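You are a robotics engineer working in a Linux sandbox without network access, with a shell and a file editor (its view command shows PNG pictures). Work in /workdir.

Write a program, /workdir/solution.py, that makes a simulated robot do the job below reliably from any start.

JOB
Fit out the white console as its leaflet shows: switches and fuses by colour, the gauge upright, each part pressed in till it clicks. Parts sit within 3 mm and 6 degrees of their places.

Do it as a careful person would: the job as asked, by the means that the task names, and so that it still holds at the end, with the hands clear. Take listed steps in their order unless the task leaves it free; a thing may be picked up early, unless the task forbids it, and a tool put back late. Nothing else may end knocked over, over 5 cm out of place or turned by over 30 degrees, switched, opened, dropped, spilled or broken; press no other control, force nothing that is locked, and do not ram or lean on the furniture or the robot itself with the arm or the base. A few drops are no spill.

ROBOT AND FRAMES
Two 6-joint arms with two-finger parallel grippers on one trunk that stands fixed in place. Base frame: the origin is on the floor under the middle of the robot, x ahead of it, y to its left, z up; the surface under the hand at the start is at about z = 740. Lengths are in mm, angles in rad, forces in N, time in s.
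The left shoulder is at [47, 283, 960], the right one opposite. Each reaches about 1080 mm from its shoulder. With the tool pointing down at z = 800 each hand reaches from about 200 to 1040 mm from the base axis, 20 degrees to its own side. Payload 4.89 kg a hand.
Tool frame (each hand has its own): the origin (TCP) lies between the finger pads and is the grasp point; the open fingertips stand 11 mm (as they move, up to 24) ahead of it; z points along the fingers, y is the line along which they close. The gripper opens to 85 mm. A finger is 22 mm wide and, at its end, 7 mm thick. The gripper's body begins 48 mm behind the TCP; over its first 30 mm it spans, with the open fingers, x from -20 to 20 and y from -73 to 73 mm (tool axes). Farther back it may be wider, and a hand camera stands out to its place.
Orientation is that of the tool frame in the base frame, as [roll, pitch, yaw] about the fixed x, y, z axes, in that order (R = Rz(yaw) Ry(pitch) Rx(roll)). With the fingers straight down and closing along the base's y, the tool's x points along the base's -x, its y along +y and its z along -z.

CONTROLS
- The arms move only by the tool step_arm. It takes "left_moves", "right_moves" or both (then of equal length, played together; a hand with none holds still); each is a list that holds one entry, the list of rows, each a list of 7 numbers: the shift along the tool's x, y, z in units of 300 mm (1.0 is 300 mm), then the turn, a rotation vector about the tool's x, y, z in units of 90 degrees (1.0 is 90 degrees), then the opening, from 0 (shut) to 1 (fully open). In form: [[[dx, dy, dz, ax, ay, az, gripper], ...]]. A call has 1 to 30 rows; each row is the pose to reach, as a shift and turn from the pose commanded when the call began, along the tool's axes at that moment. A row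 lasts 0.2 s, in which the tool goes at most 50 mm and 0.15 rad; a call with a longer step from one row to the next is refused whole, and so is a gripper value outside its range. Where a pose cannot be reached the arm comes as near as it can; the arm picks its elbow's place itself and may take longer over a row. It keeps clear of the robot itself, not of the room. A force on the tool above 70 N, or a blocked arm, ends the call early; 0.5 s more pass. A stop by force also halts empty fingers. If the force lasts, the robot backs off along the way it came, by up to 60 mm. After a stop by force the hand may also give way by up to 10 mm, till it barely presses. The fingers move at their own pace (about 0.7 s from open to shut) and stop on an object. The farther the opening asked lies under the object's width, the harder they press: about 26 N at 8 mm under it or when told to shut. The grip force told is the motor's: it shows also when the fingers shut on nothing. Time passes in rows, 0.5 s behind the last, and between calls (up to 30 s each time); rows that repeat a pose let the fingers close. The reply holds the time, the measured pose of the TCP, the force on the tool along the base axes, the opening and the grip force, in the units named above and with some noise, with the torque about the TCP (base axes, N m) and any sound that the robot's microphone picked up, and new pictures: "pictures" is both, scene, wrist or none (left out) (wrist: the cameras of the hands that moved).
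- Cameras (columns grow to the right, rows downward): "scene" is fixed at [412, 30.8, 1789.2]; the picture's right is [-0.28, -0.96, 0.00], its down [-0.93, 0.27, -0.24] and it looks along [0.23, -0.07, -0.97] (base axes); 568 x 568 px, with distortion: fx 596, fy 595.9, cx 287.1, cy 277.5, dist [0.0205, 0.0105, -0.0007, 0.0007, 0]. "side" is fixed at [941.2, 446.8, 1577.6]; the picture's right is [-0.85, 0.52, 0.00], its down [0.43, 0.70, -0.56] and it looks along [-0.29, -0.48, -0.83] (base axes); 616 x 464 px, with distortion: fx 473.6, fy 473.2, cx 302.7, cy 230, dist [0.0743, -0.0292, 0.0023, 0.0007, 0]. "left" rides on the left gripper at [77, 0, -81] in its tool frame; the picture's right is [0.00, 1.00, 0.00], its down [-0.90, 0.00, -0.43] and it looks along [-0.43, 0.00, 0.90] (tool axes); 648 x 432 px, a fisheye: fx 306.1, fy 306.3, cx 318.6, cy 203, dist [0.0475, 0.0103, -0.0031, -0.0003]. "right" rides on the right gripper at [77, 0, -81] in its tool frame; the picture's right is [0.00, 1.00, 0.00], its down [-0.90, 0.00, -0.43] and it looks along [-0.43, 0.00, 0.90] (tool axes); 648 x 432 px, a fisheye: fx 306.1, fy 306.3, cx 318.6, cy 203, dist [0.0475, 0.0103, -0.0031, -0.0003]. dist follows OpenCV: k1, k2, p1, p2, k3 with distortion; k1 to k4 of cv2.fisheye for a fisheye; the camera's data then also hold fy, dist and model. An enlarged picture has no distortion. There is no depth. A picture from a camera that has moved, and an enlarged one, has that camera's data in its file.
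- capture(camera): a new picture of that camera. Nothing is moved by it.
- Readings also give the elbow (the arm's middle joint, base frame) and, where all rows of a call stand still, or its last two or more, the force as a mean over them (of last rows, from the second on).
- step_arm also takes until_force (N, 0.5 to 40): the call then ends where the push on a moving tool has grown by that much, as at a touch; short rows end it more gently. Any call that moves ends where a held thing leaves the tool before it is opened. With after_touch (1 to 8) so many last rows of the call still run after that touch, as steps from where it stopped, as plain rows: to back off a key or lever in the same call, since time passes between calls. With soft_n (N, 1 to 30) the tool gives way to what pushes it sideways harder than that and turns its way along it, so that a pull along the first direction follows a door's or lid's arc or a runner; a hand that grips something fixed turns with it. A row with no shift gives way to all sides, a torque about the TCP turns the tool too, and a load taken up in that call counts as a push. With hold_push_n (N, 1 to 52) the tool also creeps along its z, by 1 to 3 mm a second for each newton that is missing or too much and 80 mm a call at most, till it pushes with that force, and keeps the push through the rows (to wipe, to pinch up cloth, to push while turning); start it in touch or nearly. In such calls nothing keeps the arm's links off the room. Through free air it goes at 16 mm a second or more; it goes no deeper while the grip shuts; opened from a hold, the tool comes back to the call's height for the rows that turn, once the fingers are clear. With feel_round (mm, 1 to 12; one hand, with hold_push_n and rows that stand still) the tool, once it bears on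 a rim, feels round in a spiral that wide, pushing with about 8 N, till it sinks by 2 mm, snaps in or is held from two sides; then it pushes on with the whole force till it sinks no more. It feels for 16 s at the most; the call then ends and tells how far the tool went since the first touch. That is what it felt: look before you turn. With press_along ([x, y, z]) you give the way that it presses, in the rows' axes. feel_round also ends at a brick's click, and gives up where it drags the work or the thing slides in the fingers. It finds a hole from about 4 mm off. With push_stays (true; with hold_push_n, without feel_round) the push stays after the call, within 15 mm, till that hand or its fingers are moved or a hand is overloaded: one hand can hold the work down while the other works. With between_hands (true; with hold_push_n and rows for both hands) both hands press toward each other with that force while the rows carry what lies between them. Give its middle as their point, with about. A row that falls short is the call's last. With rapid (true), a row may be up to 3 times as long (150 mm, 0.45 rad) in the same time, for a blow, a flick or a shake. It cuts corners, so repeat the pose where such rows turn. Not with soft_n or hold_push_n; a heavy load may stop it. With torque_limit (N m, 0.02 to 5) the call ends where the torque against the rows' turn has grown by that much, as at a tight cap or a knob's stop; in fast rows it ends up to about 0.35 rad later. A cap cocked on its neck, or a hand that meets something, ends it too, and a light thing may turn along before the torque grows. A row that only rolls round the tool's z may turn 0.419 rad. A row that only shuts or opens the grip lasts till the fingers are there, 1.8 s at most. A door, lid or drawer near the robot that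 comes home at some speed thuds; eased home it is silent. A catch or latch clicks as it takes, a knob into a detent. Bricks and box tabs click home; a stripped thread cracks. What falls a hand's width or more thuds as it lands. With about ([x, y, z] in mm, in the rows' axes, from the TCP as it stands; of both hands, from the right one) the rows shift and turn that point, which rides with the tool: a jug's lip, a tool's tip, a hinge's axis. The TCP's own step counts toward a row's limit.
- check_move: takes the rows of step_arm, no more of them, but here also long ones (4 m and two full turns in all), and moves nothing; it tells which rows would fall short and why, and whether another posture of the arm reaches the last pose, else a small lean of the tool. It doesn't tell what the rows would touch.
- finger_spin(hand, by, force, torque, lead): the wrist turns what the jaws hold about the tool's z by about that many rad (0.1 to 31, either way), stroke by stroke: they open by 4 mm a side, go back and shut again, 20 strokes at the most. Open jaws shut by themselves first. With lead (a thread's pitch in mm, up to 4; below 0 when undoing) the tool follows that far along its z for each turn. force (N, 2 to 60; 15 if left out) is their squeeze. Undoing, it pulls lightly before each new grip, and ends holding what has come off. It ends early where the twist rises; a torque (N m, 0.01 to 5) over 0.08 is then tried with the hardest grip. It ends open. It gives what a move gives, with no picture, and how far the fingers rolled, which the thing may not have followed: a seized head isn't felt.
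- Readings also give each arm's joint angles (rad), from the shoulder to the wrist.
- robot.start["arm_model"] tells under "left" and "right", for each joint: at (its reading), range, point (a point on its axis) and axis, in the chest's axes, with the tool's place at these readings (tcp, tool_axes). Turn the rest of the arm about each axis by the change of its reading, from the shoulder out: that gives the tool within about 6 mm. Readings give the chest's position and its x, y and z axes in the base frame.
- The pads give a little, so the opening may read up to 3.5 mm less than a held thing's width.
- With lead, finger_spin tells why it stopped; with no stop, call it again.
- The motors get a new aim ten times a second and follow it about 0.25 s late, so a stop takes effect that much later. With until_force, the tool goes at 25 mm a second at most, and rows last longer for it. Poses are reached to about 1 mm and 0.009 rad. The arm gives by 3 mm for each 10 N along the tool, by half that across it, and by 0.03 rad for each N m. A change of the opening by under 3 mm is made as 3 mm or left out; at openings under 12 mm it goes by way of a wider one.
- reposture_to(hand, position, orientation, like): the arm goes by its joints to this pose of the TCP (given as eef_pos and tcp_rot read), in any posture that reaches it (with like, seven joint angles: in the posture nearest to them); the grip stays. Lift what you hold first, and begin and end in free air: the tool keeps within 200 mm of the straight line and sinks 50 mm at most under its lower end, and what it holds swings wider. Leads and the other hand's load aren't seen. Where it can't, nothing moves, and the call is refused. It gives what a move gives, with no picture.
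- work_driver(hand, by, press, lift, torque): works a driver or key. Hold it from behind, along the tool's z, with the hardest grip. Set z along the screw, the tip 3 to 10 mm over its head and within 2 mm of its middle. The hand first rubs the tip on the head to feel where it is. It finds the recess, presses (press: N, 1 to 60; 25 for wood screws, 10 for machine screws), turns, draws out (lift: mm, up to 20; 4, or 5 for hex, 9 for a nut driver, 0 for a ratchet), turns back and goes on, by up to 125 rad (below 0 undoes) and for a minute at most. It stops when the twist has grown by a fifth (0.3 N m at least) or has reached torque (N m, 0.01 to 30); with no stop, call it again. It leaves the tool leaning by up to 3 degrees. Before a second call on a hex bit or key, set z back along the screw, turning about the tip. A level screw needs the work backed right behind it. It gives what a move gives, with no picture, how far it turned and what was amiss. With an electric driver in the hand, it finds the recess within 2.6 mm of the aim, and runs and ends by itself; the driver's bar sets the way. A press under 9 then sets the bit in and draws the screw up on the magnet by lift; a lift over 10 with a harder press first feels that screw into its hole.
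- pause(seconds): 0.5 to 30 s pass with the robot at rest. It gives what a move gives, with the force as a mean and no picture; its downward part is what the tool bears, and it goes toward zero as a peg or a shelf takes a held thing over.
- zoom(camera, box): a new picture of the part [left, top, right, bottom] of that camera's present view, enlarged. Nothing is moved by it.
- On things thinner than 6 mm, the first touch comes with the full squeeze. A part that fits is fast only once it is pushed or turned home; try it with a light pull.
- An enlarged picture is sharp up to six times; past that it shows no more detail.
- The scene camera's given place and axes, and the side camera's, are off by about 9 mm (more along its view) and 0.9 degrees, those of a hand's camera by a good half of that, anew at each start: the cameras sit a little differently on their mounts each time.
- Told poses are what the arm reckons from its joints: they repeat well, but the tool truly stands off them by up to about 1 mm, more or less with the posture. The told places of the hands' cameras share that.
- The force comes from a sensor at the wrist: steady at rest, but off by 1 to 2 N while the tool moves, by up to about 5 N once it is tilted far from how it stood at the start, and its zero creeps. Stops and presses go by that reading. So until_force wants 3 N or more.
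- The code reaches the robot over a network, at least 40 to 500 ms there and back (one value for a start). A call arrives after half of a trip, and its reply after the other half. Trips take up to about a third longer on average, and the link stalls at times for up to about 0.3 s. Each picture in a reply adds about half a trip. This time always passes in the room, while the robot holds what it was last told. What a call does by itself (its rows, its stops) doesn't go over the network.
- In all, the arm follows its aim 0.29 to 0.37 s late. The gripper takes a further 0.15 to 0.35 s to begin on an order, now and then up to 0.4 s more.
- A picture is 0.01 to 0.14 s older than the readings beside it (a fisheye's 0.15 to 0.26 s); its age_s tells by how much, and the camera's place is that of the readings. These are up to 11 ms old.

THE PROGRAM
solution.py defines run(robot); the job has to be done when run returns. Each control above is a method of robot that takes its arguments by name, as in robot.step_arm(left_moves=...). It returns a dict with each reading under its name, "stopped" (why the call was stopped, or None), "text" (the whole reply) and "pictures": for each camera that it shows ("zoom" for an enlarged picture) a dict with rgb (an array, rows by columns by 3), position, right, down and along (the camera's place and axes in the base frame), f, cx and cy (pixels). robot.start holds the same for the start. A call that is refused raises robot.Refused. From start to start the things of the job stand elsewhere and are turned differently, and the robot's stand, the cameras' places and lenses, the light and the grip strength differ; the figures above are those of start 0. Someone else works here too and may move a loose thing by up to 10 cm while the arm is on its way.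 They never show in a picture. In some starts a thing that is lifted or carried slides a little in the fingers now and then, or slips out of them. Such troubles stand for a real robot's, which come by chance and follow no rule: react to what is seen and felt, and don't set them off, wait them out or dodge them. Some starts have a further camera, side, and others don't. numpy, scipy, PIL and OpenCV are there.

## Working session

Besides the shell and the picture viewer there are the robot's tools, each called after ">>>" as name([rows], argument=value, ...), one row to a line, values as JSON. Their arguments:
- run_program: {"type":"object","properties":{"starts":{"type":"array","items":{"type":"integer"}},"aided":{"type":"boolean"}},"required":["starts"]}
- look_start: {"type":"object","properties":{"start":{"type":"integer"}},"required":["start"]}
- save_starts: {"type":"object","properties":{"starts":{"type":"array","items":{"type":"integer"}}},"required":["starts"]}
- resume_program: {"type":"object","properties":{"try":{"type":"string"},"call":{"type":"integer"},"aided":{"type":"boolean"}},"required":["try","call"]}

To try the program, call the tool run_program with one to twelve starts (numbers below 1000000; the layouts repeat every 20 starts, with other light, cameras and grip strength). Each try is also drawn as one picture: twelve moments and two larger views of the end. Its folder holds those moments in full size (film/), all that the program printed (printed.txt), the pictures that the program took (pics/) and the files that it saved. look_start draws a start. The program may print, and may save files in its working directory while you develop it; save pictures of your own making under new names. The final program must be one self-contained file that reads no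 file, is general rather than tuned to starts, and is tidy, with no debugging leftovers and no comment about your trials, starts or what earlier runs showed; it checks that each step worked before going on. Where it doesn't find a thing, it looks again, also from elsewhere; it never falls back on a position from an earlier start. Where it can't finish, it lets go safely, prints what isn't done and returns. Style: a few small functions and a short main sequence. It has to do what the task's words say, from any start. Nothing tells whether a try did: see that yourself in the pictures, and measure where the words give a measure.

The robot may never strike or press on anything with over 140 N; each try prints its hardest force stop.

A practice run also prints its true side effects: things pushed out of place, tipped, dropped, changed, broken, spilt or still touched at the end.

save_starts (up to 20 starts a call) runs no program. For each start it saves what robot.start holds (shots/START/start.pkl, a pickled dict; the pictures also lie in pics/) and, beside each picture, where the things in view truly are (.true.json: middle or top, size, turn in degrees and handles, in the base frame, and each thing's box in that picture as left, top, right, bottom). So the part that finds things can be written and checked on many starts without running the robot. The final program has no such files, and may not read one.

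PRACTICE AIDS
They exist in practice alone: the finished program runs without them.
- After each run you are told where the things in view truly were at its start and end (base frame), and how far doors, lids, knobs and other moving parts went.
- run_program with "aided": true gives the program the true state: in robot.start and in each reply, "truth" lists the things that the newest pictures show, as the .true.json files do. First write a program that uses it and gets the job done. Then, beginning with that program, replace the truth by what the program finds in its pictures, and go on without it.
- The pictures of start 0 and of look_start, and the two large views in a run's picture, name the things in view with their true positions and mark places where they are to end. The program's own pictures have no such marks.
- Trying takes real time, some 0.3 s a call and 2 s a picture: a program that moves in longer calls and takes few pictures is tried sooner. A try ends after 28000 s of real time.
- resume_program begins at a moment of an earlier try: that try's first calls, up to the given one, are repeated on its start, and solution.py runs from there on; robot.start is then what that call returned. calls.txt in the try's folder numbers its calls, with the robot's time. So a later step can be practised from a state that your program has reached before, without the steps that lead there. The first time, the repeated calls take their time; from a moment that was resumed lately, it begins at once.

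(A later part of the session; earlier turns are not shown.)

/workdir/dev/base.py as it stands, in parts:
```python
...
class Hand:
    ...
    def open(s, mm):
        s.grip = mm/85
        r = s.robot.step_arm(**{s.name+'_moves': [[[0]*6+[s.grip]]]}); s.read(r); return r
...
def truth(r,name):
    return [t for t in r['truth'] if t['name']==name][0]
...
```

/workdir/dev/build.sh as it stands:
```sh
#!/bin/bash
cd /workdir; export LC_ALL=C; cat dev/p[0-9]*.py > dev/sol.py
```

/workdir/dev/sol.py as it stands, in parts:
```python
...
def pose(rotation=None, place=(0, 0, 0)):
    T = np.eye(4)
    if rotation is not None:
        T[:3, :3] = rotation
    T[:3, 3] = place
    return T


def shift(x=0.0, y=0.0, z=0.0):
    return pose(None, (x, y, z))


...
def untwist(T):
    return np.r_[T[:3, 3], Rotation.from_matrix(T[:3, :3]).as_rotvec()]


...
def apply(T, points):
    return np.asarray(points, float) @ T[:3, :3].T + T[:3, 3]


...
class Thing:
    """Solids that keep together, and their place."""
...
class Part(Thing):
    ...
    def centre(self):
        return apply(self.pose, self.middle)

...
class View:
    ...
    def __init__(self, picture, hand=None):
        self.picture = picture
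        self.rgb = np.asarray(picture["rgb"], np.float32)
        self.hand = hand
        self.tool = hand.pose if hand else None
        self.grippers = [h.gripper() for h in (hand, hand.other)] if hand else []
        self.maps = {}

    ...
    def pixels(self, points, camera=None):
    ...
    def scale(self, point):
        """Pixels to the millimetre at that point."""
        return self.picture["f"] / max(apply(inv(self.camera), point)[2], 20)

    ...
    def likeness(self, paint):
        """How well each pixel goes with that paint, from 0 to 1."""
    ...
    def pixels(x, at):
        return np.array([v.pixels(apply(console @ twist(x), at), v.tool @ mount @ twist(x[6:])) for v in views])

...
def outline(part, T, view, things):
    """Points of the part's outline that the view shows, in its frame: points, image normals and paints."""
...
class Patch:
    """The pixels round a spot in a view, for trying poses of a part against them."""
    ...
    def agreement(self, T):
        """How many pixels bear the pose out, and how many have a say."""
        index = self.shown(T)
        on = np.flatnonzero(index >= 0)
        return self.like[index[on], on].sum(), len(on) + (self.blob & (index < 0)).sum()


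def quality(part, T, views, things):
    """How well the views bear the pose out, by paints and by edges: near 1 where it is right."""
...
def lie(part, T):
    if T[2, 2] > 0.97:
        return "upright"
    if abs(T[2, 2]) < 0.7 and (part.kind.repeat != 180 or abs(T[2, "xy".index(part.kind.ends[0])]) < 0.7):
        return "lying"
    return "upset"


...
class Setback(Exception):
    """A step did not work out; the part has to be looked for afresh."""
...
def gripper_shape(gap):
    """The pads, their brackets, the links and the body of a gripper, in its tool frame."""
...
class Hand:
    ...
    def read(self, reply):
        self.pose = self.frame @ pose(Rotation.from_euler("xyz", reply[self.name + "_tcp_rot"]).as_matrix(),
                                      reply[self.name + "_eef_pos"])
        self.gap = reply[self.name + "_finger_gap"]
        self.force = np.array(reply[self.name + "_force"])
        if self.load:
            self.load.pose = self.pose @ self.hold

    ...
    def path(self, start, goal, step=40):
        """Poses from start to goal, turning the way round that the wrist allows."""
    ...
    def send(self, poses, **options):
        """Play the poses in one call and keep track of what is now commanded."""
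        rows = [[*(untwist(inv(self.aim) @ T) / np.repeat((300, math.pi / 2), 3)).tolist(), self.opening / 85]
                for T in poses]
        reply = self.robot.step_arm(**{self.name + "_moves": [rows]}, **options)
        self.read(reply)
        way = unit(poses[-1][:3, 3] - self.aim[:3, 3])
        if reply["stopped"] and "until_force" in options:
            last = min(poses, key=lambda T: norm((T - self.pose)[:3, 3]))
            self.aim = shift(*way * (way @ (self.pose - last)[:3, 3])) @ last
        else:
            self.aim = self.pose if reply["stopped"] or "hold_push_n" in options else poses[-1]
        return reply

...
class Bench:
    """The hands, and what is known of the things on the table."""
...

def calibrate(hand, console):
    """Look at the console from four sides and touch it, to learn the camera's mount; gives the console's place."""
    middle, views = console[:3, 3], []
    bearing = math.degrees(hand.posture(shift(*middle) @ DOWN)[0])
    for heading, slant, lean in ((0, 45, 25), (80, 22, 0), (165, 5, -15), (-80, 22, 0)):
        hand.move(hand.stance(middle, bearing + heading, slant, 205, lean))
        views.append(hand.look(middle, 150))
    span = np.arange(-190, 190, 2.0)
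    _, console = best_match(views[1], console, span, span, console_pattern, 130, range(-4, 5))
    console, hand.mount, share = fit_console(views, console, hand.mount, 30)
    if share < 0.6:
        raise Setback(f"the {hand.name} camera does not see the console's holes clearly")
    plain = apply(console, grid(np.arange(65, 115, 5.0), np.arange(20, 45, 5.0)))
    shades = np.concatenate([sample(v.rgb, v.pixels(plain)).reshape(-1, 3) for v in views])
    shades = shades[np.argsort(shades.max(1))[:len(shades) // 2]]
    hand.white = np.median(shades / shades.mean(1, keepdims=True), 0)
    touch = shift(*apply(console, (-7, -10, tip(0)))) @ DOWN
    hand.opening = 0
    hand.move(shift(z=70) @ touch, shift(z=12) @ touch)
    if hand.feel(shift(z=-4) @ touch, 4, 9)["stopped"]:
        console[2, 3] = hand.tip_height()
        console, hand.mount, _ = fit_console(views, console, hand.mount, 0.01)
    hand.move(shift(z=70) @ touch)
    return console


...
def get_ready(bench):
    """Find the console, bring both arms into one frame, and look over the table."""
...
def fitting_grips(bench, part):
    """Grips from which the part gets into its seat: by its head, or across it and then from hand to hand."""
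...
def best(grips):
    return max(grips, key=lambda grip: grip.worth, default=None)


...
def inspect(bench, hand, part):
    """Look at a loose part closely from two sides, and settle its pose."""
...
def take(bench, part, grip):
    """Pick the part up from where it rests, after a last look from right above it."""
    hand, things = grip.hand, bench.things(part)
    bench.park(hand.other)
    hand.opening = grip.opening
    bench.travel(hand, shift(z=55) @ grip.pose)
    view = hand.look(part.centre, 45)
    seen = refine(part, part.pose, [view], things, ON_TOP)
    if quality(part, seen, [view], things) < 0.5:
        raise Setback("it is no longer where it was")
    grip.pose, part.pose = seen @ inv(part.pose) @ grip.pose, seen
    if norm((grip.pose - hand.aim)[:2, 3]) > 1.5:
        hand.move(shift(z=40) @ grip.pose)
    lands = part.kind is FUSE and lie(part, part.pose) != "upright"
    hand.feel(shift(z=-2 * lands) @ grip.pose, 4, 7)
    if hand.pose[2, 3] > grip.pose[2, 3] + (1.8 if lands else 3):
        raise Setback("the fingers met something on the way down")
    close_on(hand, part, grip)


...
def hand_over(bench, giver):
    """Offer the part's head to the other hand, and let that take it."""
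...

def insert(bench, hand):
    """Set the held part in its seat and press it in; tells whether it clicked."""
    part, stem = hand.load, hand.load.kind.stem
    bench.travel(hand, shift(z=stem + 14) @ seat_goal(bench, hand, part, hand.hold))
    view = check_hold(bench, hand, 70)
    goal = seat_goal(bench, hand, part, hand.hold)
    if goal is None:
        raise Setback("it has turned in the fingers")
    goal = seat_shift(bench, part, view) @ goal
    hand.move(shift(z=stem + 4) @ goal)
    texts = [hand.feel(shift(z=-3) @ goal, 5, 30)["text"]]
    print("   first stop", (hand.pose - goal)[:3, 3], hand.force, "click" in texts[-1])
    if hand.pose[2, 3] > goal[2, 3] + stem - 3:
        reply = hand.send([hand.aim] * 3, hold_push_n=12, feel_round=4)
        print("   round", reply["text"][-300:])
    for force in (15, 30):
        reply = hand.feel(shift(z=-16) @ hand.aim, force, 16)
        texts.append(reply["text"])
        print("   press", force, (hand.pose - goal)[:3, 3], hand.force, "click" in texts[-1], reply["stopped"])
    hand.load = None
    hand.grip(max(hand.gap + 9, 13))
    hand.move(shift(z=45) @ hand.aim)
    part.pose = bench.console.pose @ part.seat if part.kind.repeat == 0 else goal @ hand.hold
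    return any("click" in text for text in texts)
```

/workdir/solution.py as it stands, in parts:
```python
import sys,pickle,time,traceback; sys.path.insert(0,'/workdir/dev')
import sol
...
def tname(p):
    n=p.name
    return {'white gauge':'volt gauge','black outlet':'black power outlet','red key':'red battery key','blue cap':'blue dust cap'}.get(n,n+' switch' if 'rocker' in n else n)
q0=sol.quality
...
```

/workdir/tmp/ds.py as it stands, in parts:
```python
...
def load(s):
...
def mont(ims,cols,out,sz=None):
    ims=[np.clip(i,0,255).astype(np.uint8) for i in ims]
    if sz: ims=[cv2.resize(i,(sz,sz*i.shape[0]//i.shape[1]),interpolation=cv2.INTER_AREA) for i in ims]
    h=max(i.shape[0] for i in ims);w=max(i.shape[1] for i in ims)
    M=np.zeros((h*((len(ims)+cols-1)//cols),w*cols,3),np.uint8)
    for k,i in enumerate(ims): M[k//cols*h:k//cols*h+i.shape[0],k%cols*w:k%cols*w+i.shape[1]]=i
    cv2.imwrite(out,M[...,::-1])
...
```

View /workdir/tmp/m.png

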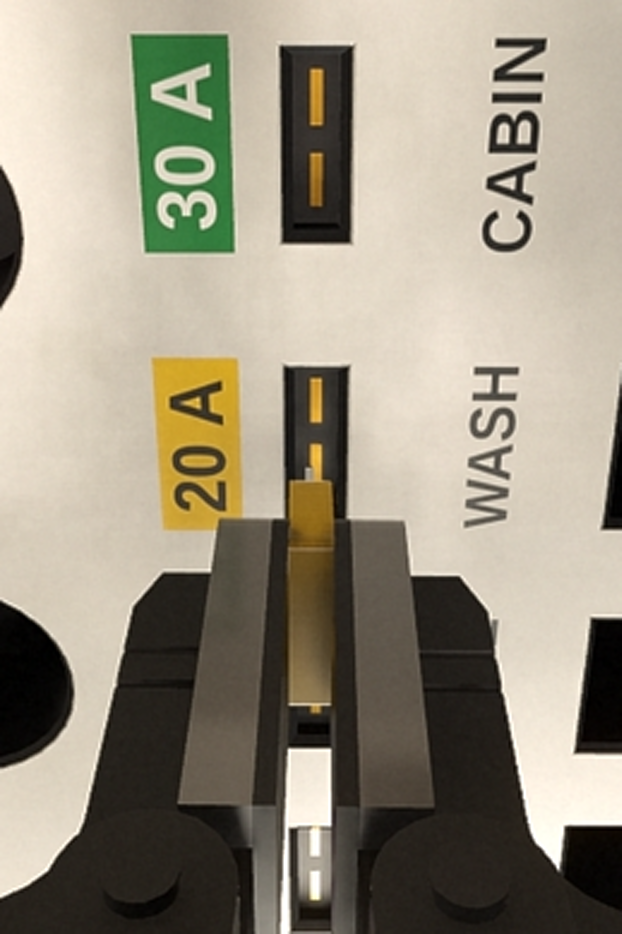

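```bash
cd /workdir; cat > dev/h.py <<'E'
"""dev harness"""
import sys,pickle,time,traceback,types,copy,os; sys.path.insert(0,'/workdir/dev')
import sol
from sol import *
np.set_printoptions(precision=2, suppress=True, linewidth=200)
def tname(p):
    n=p.name
    return {'white gauge':'volt gauge','black outlet':'black power outlet','red key':'red battery key','blue cap':'blue dust cap'}.get(n,n+' switch' if 'rocker' in n else n)
LOG=open('log.txt','w')
def log(*a): print(*a,file=LOG,flush=True)
class Rob:
    def __init__(s,r): s._r=r; s.start=r.start; s.Refused=r.Refused; s.n=0; s.truth={}; s.clock=0
    def __getattr__(s,k):
        if k.startswith('_'): raise AttributeError(k)
        f=getattr(s._r,k)
        def g(**a):
            s.n+=1; r=f(**a); s.clock=r.get('clock',s.clock)
            for t in r.get('truth') or []: s.truth[t['name']]=t
            if k=='step_arm':
                snd=[l for l in r['text'].split('\n') if 'sound' in l.lower() or 'click' in l or 'thud' in l or 'hear' in l]
                if snd or r['stopped']: log(f'      [{s.n}] {s.clock}',r['stopped'],snd)
            return r
        return g
class FixedView(View):
    camera=None
def freeze(v):
    p={k:x for k,x in v.picture.items()}; p['rgb']=cv2.imencode('.jpg',np.asarray(p['rgb']),[1,95])[1]
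    return dict(pic=p,camera=v.camera,white=v.hand.white,tool=v.tool,grippers=[(g.pose,round(np.ptp(g.solids[0].points[:,1])*0+2*abs(g.solids[0].points[:,1]).min())) for g in v.grippers])
def thaw(d):
    v=FixedView.__new__(FixedView); p=dict(d['pic']); p['rgb']=cv2.imdecode(p['rgb'],1)
    v.picture=p; v.rgb=p['rgb'].astype(np.float32); v.hand=types.SimpleNamespace(white=d['white']); v.camera=d['camera']; v.tool=d['tool']; v.maps={}
    v.grippers=[Thing(gripper_shape(g),T) for T,g in d['grippers']]; return v
def state(b): return dict(console=b.console.pose,rack=b.rack.pose,leaflet=b.leaflet.pose,table=b.table,parts={p.name:(p.pose,p.fitted) for p in b.parts})
REC=[]
def record(bench):
    look0=Hand.look
    def look(self,*a,**k):
        v=look0(self,*a,**k); fr=sys._getframe(1).f_code.co_name
        if fr not in('calibrate',):
            l=sys._getframe(1).f_locals; p=l.get('part') or self.load
            d=dict(fn=fr,n=bench.robot.n,part=p and p.name,hand=self.name,load=self.load and self.load.name,state=state(bench),view=freeze(v),truth=copy.copy(bench.robot.truth))
            with open('rec.pkl','ab') as f: pickle.dump(d,f)
        return v
    Hand.look=look
    q0=sol.quality
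    def qq(*a,**k):
        q=q0(*a,**k); fr=sys._getframe(1).f_code.co_name
        if fr not in('search','settle','survey','<genexpr>') and a[0].pose is not None: log(f'   [{bench.robot.n}] q',fr,a[0].name,round(q,2),untwist(inv(a[0].pose@shift(*a[0].middle))@a[1]@shift(*a[0].middle)))
        return q
    sol.quality=qq
def save(bench,name):
    r=bench.robot
    d=dict(n=r.n,state=state(bench),hands=[{k:v for k,v in vars(h).items() if k not in('robot','other','load')}|{'load':h.load and h.load.name} for h in bench.hands])
    pickle.dump(d,open(name,'wb')); log('saved',name,'at call',r.n)
def restore(robot,name):
    d=pickle.load(open(name,'rb')); st=robot.start
    robot.start=pickle.load(open('/workdir/shots/0/start.pkl','rb'))
    b=Bench(robot); robot.start=st; robot.n=d['n']; put(b,d['state']); P={p.name:p for p in b.parts}
    for h,v in zip(b.hands,d['hands']): vars(h).update(v); h.load=P.get(h.load)
    return b
def put(b,s):
    b.console.pose,b.rack.pose,b.leaflet.pose,b.table=s['console'],s['rack'],s['leaflet'],s['table']
    for p in b.parts: p.pose,p.fitted=s['parts'][p.name]
E
cat > dev/t1.py <<'E'
import sys; sys.path.insert(0,'/workdir/dev')
from h import *
def run(robot):
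    robot=Rob(robot); t0=time.time()
    bench=Bench(robot); get_ready(bench); save(bench,'ready.pkl'); record(bench)
    P={p.name:p for p in bench.parts}
    for n in ['yellow fuse','purple fuse','blue rocker','white rocker','white gauge','black outlet','orange horn button','grey battery switch','red key','blue cap']:
        p=P[n]; log(n,lie(p,p.pose))
        try:
            inspect(bench,bench.hands[int(p.centre[1]<0)],p)
            g=best(fitting_grips(bench,p)); up=lie(p,p.pose)=='upright'
            if not g: log('no grip'); continue
            take(bench,p,g); h=g.hand; log('   gap',h.gap,g.width,(h.pose-g.pose)[:3,3])
            if not up: h=hand_over(bench,h); log('   gap',h.gap)
            insert(bench,h); p.fitted=True
            robot.capture(camera=h.name)
            log('   truth',robot.truth.get(tname(p)),'seat',p.centre)
        except Exception: log(traceback.format_exc()); break
    print(time.time()-t0)
E
python - <<'E'
s=open('/workdir/dev/p7_handle.py').read()
s=s.replace("""    if quality(part, seen, [view], things) < 0.5:
        raise Setback("it has shifted""","""    if quality(part, seen, [view], things) < 0.1:
        raise Setback("it has shifted""").replace("""    if quality(part, seen, [view], things) < 0.5:
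        raise Setback("it is no longer""","""    if quality(part, seen, [view], things) < 0.3:
        raise Setback("it is no longer""").replace("    print(","    log(")
s=s.replace("def insert(bench, hand):","def log(*a):\n    import h\n    h.log(*a)\n\n\ndef insert(bench, hand):")
open('/workdir/dev/p7_handle.py','w').write(s)
E
dev/build.sh; cp dev/t1.py solution.py
```

```text
(no output)
```

>>> run_program(starts=[20], aided=true)

```text
start 20: the program ran to its end; ended at 319 s after 139 calls; force stops 0; side effects: none; picture: runs/010_start20/film.png
truly, at the start (base frame, mm): green rocker switch middle [745.0, 123.0, 757.0], turned -64.0 degrees; white rocker switch middle [553.0, 119.0, 752.0], turned -56.0 degrees; red rocker switch middle [704.0, 188.0, 757.0], turned -77.0 degrees; blue rocker switch middle [630.0, 218.0, 757.0], turned -99.0 degrees; yellow rocker switch middle [700.0, 278.0, 752.0], turned 160.0 degrees; red fuse middle [900.0, 235.0, 742.0], turned 70.0 degrees; purple fuse middle [887.0, 88.0, 742.0], turned 180.0 degrees; blue fuse middle [789.0, 216.0, 748.0], turned 76.0 degrees; yellow fuse middle [761.0, 292.0, 742.0], turned -159.0 degrees; green fuse middle [854.0, 198.0, 742.0], turned -97.0 degrees; volt gauge middle [870.0, -290.0, 755.0], turned 113.0 degrees; black power outlet middle [575.0, -270.0, 756.0], turned 51.0 degrees; blue dust cap middle [588.0, -170.0, 750.0], turned -175.0 degrees; orange horn button middle [558.0, -19.0, 757.0], turned 128.0 degrees; grey battery switch middle [794.0, -454.0, 763.0], turned 57.0 degrees; red battery key middle [594.0, -433.0, 748.0], turned -50.0 degrees
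truly, at the end (base frame, mm): green rocker switch middle [745.0, 123.0, 757.0], turned -64.0 degrees; white rocker switch middle [578.0, 57.0, 752.0], turned -88.0 degrees; red rocker switch middle [704.0, 188.0, 757.0], turned -77.0 degrees; blue rocker switch middle [685.0, -77.0, 777.0], turned 90.0 degrees; yellow rocker switch middle [700.0, 278.0, 752.0], turned 160.0 degrees; red fuse middle [900.0, 235.0, 742.0], turned 70.0 degrees; purple fuse middle [740.0, -3.0, 778.0], turned 90.0 degrees; blue fuse middle [789.0, 216.0, 748.0], turned 76.0 degrees; yellow fuse middle [740.0, -77.0, 778.0], turned 90.0 degrees; green fuse middle [854.0, 198.0, 742.0], turned -97.0 degrees; volt gauge middle [870.0, -290.0, 755.0], turned 113.0 degrees; black power outlet middle [575.0, -270.0, 756.0], turned 51.0 degrees; blue dust cap middle [588.0, -170.0, 750.0], turned -175.0 degrees; orange horn button middle [558.0, -19.0, 757.0], turned 128.0 degrees; grey battery switch middle [794.0, -454.0, 763.0], turned 57.0 degrees; red battery key middle [594.0, -433.0, 748.0], turned -50.0 degrees
179.75333428382874
```

```bash
cd /workdir; cut -c1-260 runs/010*/log.txt
```

```text
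      [15] 38.1 stopped in row 10 (left hand): the force on the tool changed by as much as was asked; the commanded pose now lies on the row's line, as far along as the tool got []
      [28] 71.6 stopped in row 9 (right hand): the force on the tool changed by as much as was asked; the commanded pose now lies on the row's line, as far along as the tool got []
saved ready.pkl at call 44
yellow fuse upset
   [50] q take yellow fuse 0.53 [ 0.44  0.01 -0.15  0.    0.01  0.  ]
   gap 18.4 18.6 [ 0.03  0.03 -0.31]
   [55] q check_hold yellow fuse 0.73 [-0.01 -0.08  0.07  0.03  0.   -0.  ]
   [60] q hand_over yellow fuse 0.89 [ 1.21  2.31 -2.63  0.    0.   -0.  ]
   gap 5.2
   [68] q check_hold yellow fuse 0.28 [ 0.56 -0.01  0.14 -0.    0.    0.  ]
      [70] 169.8 stopped in row 7 (right hand): the force on the tool changed by as much as was asked; the commanded pose now lies on the row's line, as far along as the tool got []
   first stop [-0.35 -0.53  5.3 ] [ 0.7  0.6 -0.1] False
      [71] 172.6 stopped in row 11 (right hand): the force on the tool changed by as much as was asked; the commanded pose now lies on the row's line, as far along as the tool got ['heard: snap']
   press 15 [ 0.15 -0.43 -0.3 ] [-0.2  0.4 -6.6] False stopped in row 11 (right hand): the force on the tool changed by as much as was asked; the commanded pose now lies on the row's line, as far along as the tool got
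   press 30 [ 0.36  0.37 -2.5 ] [-5.4  0.6 19.9] False None
   truth {'name': 'yellow fuse', 'centre': [739.0, -77.0, 778.0], 'size': [19.0, 5.0, 19.0], 'yaw': 90.0, 'tilt': 1, 'foot_top_z': [769.0, 788.0]} seat [739.81 -77.24 780.8 ]
purple fuse lying
   [84] q take purple fuse 0.91 [ 0.33 -0.04  0.76  0.    0.01  0.  ]
      [85] 205.7 stopped in row 19 (left hand): the force on the tool changed by as much as was asked; the commanded pose now lies on the row's line, as far along as the tool got []
   gap 18.4 18.6 [ 0.28 -0.11 -0.11]
   [90] q check_hold purple fuse 0.65 [-0.01 -0.12 -0.28  0.03  0.    0.  ]
   [96] q hand_over purple fuse 0.91 [ 1.36  2.63 -2.27  0.01 -0.   -0.  ]
   gap 5.2
   [104] q check_hold purple fuse 0.32 [ 0.42 -0.01  0.07 -0.   -0.    0.  ]
      [106] 247.8 stopped in row 7 (right hand): the force on the tool changed by as much as was asked; the commanded pose now lies on the row's line, as far along as the tool got []
   first stop [0.07 0.42 5.93] [0.6 0.7 0. ] False
      [107] 251.6 stopped in row 15 (right hand): the force on the tool changed by as much as was asked; the commanded pose now lies on the row's line, as far along as the tool got ['heard: snap']
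   press 15 [ 0.27  0.42 -1.47] [0.5 0.  2.4] False stopped in row 15 (right hand): the force on the tool changed by as much as was asked; the commanded pose now lies on the row's line, as far along as the tool got
   press 30 [ 0.67  0.32 -3.57] [-6.8 -3.5 28. ] False None
   truth {'name': 'purple fuse', 'centre': [739.0, -3.0, 778.0], 'size': [19.0, 5.0, 19.0], 'yaw': 90.0, 'tilt': 1, 'foot_top_z': [769.0, 788.0]} seat [740.68  -3.36 780.79]
blue rocker upright
   [120] q take blue rocker 0.98 [ 0.07  0.5  -0.   -0.    0.    0.  ]
   gap 38.8 39 [ 0.41  0.42 -0.07]
   [125] q check_hold blue rocker 0.97 [ 0.1  -0.   -0.15  0.   -0.01 -0.  ]
      [127] 296.3 stopped in row 13 (left hand): the force on the tool changed by as much as was asked; the commanded pose now lies on the row's line, as far along as the tool got []
   first stop [0.28 0.07 1.26] [0.  0.1 1.8] False
      [128] 298.7 stopped in row 9 (left hand): the force on the tool changed by as much as was asked; the commanded pose now lies on the row's line, as far along as the tool got ['heard: snap']
   press 15 [ 0.28 -0.23  0.06] [-1.  -0.1 -0.9] False stopped in row 9 (left hand): the force on the tool changed by as much as was asked; the commanded pose now lies on the row's line, as far along as the tool got
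      [129] 302.2 stopped in row 15 (left hand): the force on the tool changed by as much as was asked; the commanded pose now lies on the row's line, as far along as the tool got []
   press 30 [ 0.88 -0.73 -0.14] [-1.9  1.4  3.4] False stopped in row 15 (left hand): the force on the tool changed by as much as was asked; the commanded pose now lies on the row's line, as far along as the tool got
   truth {'name': 'blue rocker switch', 'centre': [685.0, -77.0, 777.0], 'size': [24.0, 42.0, 34.0], 'yaw': 90.0, 'tilt': 0, 'foot_top_z': [760.0, 794.0]} seat [684.33 -76.27 777.38]
white rocker lying
   [139] q take white rocker 0.0 [ 0. -0. -0.  0.  0.  0.]
Traceback (most recent call last):
  File "solution.py", line 13, in run
    take(bench,p,g); h=g.hand; log('   gap',h.gap,g.width,(h.pose-g.pose)[:3,3])
    ~~~~^^^^^^^^^^^
  File "/workdir/dev/sol.py", line 1122, in take
    raise Setback("it is no longer where it was")
sol.Setback: it is no longer where it was
```

```bash
cd /workdir/tmp; cat > r.py <<'E'
import sys,glob,os; sys.path.insert(0,'/workdir/dev'); os.chdir('/workdir/tmp')
from h import *
from ds import mont
def recs(run):
    f=open(glob.glob(f'/workdir/runs/{run}*/rec.pkl')[0],'rb'); out=[]
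    while True:
        try: out.append(pickle.load(f))
        except EOFError: return out
class FR:
    start=pickle.load(open('/workdir/shots/0/start.pkl','rb'))
def ctx(d):
    b=Bench(FR); put(b,d['state']); P={p.name:p for p in b.parts}
    return b,P.get(d['part']),thaw(d['view'])
def draw(v,p,T,col=(255,0,0),things=None,im=None,k=1):
    im=np.clip(v.rgb,0,255).astype(np.uint8).copy() if im is None else im
    pts,_,_=outline(p,T,v,things or [])
    for u in v.pixels(apply(T,pts)): cv2.circle(im,tuple((u*8).astype(int).tolist()),12,col,-1,shift=3)
    return im
E
python - <<'E'
from r import *
d=pickle.load(open('/workdir/runs/010_start20/ready.pkl','rb'))
print(d['state']['console'],d['state']['table'])
for h in d['hands']: print(untwist(h['frame']),untwist(h['mount']),h['white'], apply(h['frame'],(730,-66,780)))
ims=[]
for d in recs('010'):
    if d['fn'] in('hand_over','check_hold','take') and 'fuse' in d['part']:
        b,p,v=ctx(d); ims.append(draw(v,p,p.pose))
mont(ims,5,'m.png',320)
E
```

```text
[[ -0.01   1.    -0.   729.81]
 [ -1.    -0.01   0.   -66.09]
 [  0.     0.     1.   780.3 ]
 [  0.     0.     0.     1.  ]] 740.2964155721693
[-0. -0.  0. -0. -0.  0.] [ 75.34   7.14 -86.66  -0.34  -0.35   1.54] [1.01 1.02 0.97] [730. -66. 780.]
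[ 1.55 10.45  0.06  0.    0.   -0.01] [ 74.15   0.11 -72.2   -0.34  -0.35   1.53] [1.06 1.01 0.93] [730.69 -66.08 779.9 ]
```

View /workdir/tmp/m.png

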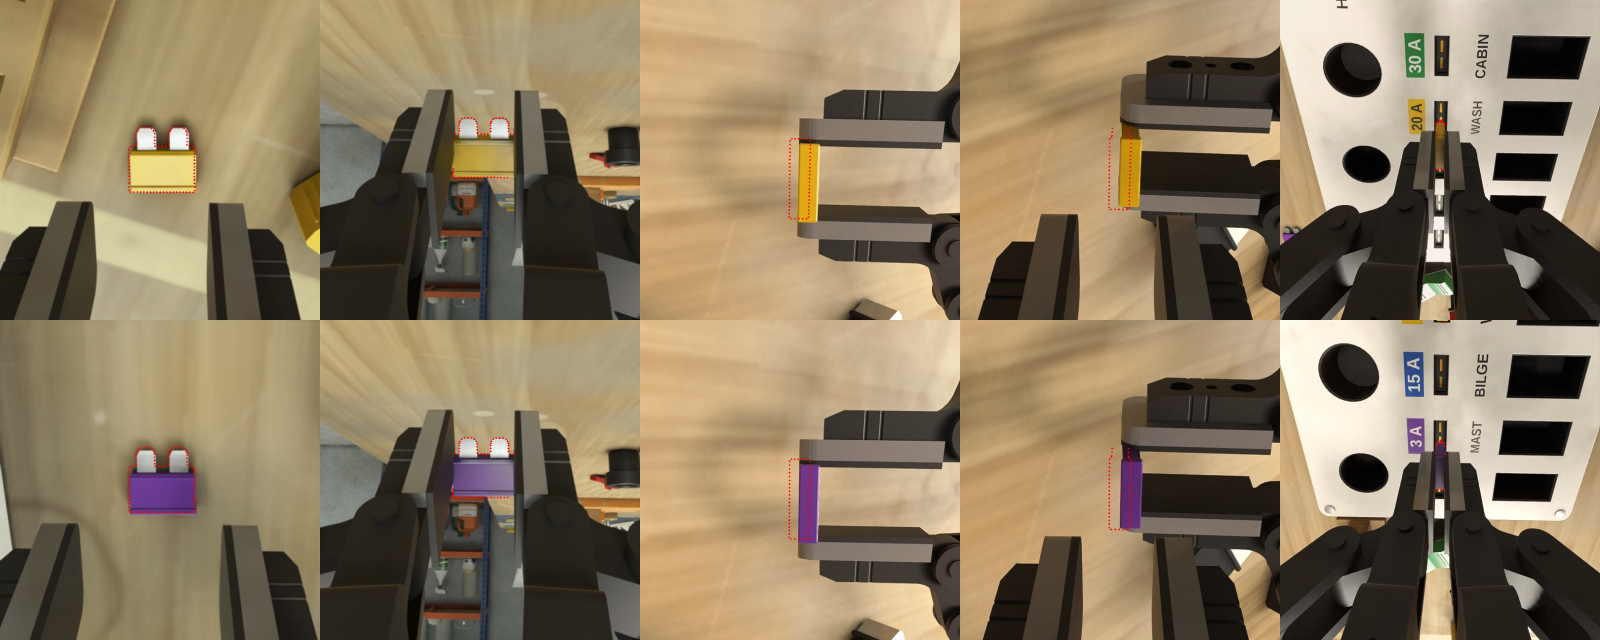

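```bash
cd /workdir/tmp; python - <<'E'
from r import *
ims=[]
for d in recs('010'):
    if d['fn']=='check_hold' and 'fuse' in d['part'] and d['hand']=='right':
        b,p,v=ctx(d); u=v.pixels(p.centre).astype(int); c=lambda i:i[u[1]-90:u[1]+90,u[0]-40:u[0]+40]
        ims+= [c(v.rgb),c(draw(v,p,p.pose)),c(np.dstack([v.likeness(p.colour)*255]*3))]
        print(np.array([t[u[1]-60:u[1]+80:10,u[0]] for t in v.tints]))
        P=Patch(p,v,v.pixels(p.centre),v.scale(p.centre),[]);print(P.agreement(p.pose),v.scale(p.centre))
    if d['fn']=='take' and 'yellow' in d['part']:
        b,p,v=ctx(d); u=v.pixels(p.centre).astype(int);print(np.array([t[u[1]-30:u[1]+110:10,u[0]] for t in v.tints]))
mont(ims,6,'m.png',240)
E
```

```text
[[33.98 38.16 44.97 47.16 46.64 46.49 45.72 46.7  47.05 45.22 44.38 36.11 36.07 38.33]
 [ 0.47  0.87  0.89  0.41  0.4   0.4   0.4   0.39  0.4   0.55  0.39  0.32  0.31  0.28]
 [ 0.39  0.45  1.03  1.48  1.49  1.47  1.47  1.45  1.45  1.28  1.02  0.97  1.    1.01]]
[[44.24 36.18 45.77 43.67 44.57 42.73 40.6  39.78 39.71 39.6  42.06 40.03 46.43 30.13]
 [ 0.57  0.38  0.19  0.79  0.84  0.81  0.68  0.56  0.45  0.39  0.38  0.36  0.48  0.42]
 [ 1.24  0.72  1.42  1.24  1.24  1.14  0.91  0.84  0.83  0.92  1.01  1.19  1.74  0.07]]
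(np.float32(75.79837), np.int64(202)) 4.046600445747016
[[ 42.42  40.44  38.65 271.58 272.27 275.46 269.66 266.15 262.72 256.81 257.11 256.79  49.08   2.71]
 [  0.53   0.51   0.3    0.46   0.5    0.45   0.37   0.28   0.2    0.15   0.14   0.15   0.4    0.27]
 [  1.63   1.08   1.53   0.74   0.71   0.62   0.53   0.55   0.58   0.68   0.79   0.92   1.3    0.05]]
(np.float32(86.92636), np.int64(202)) 4.049677837252876
```

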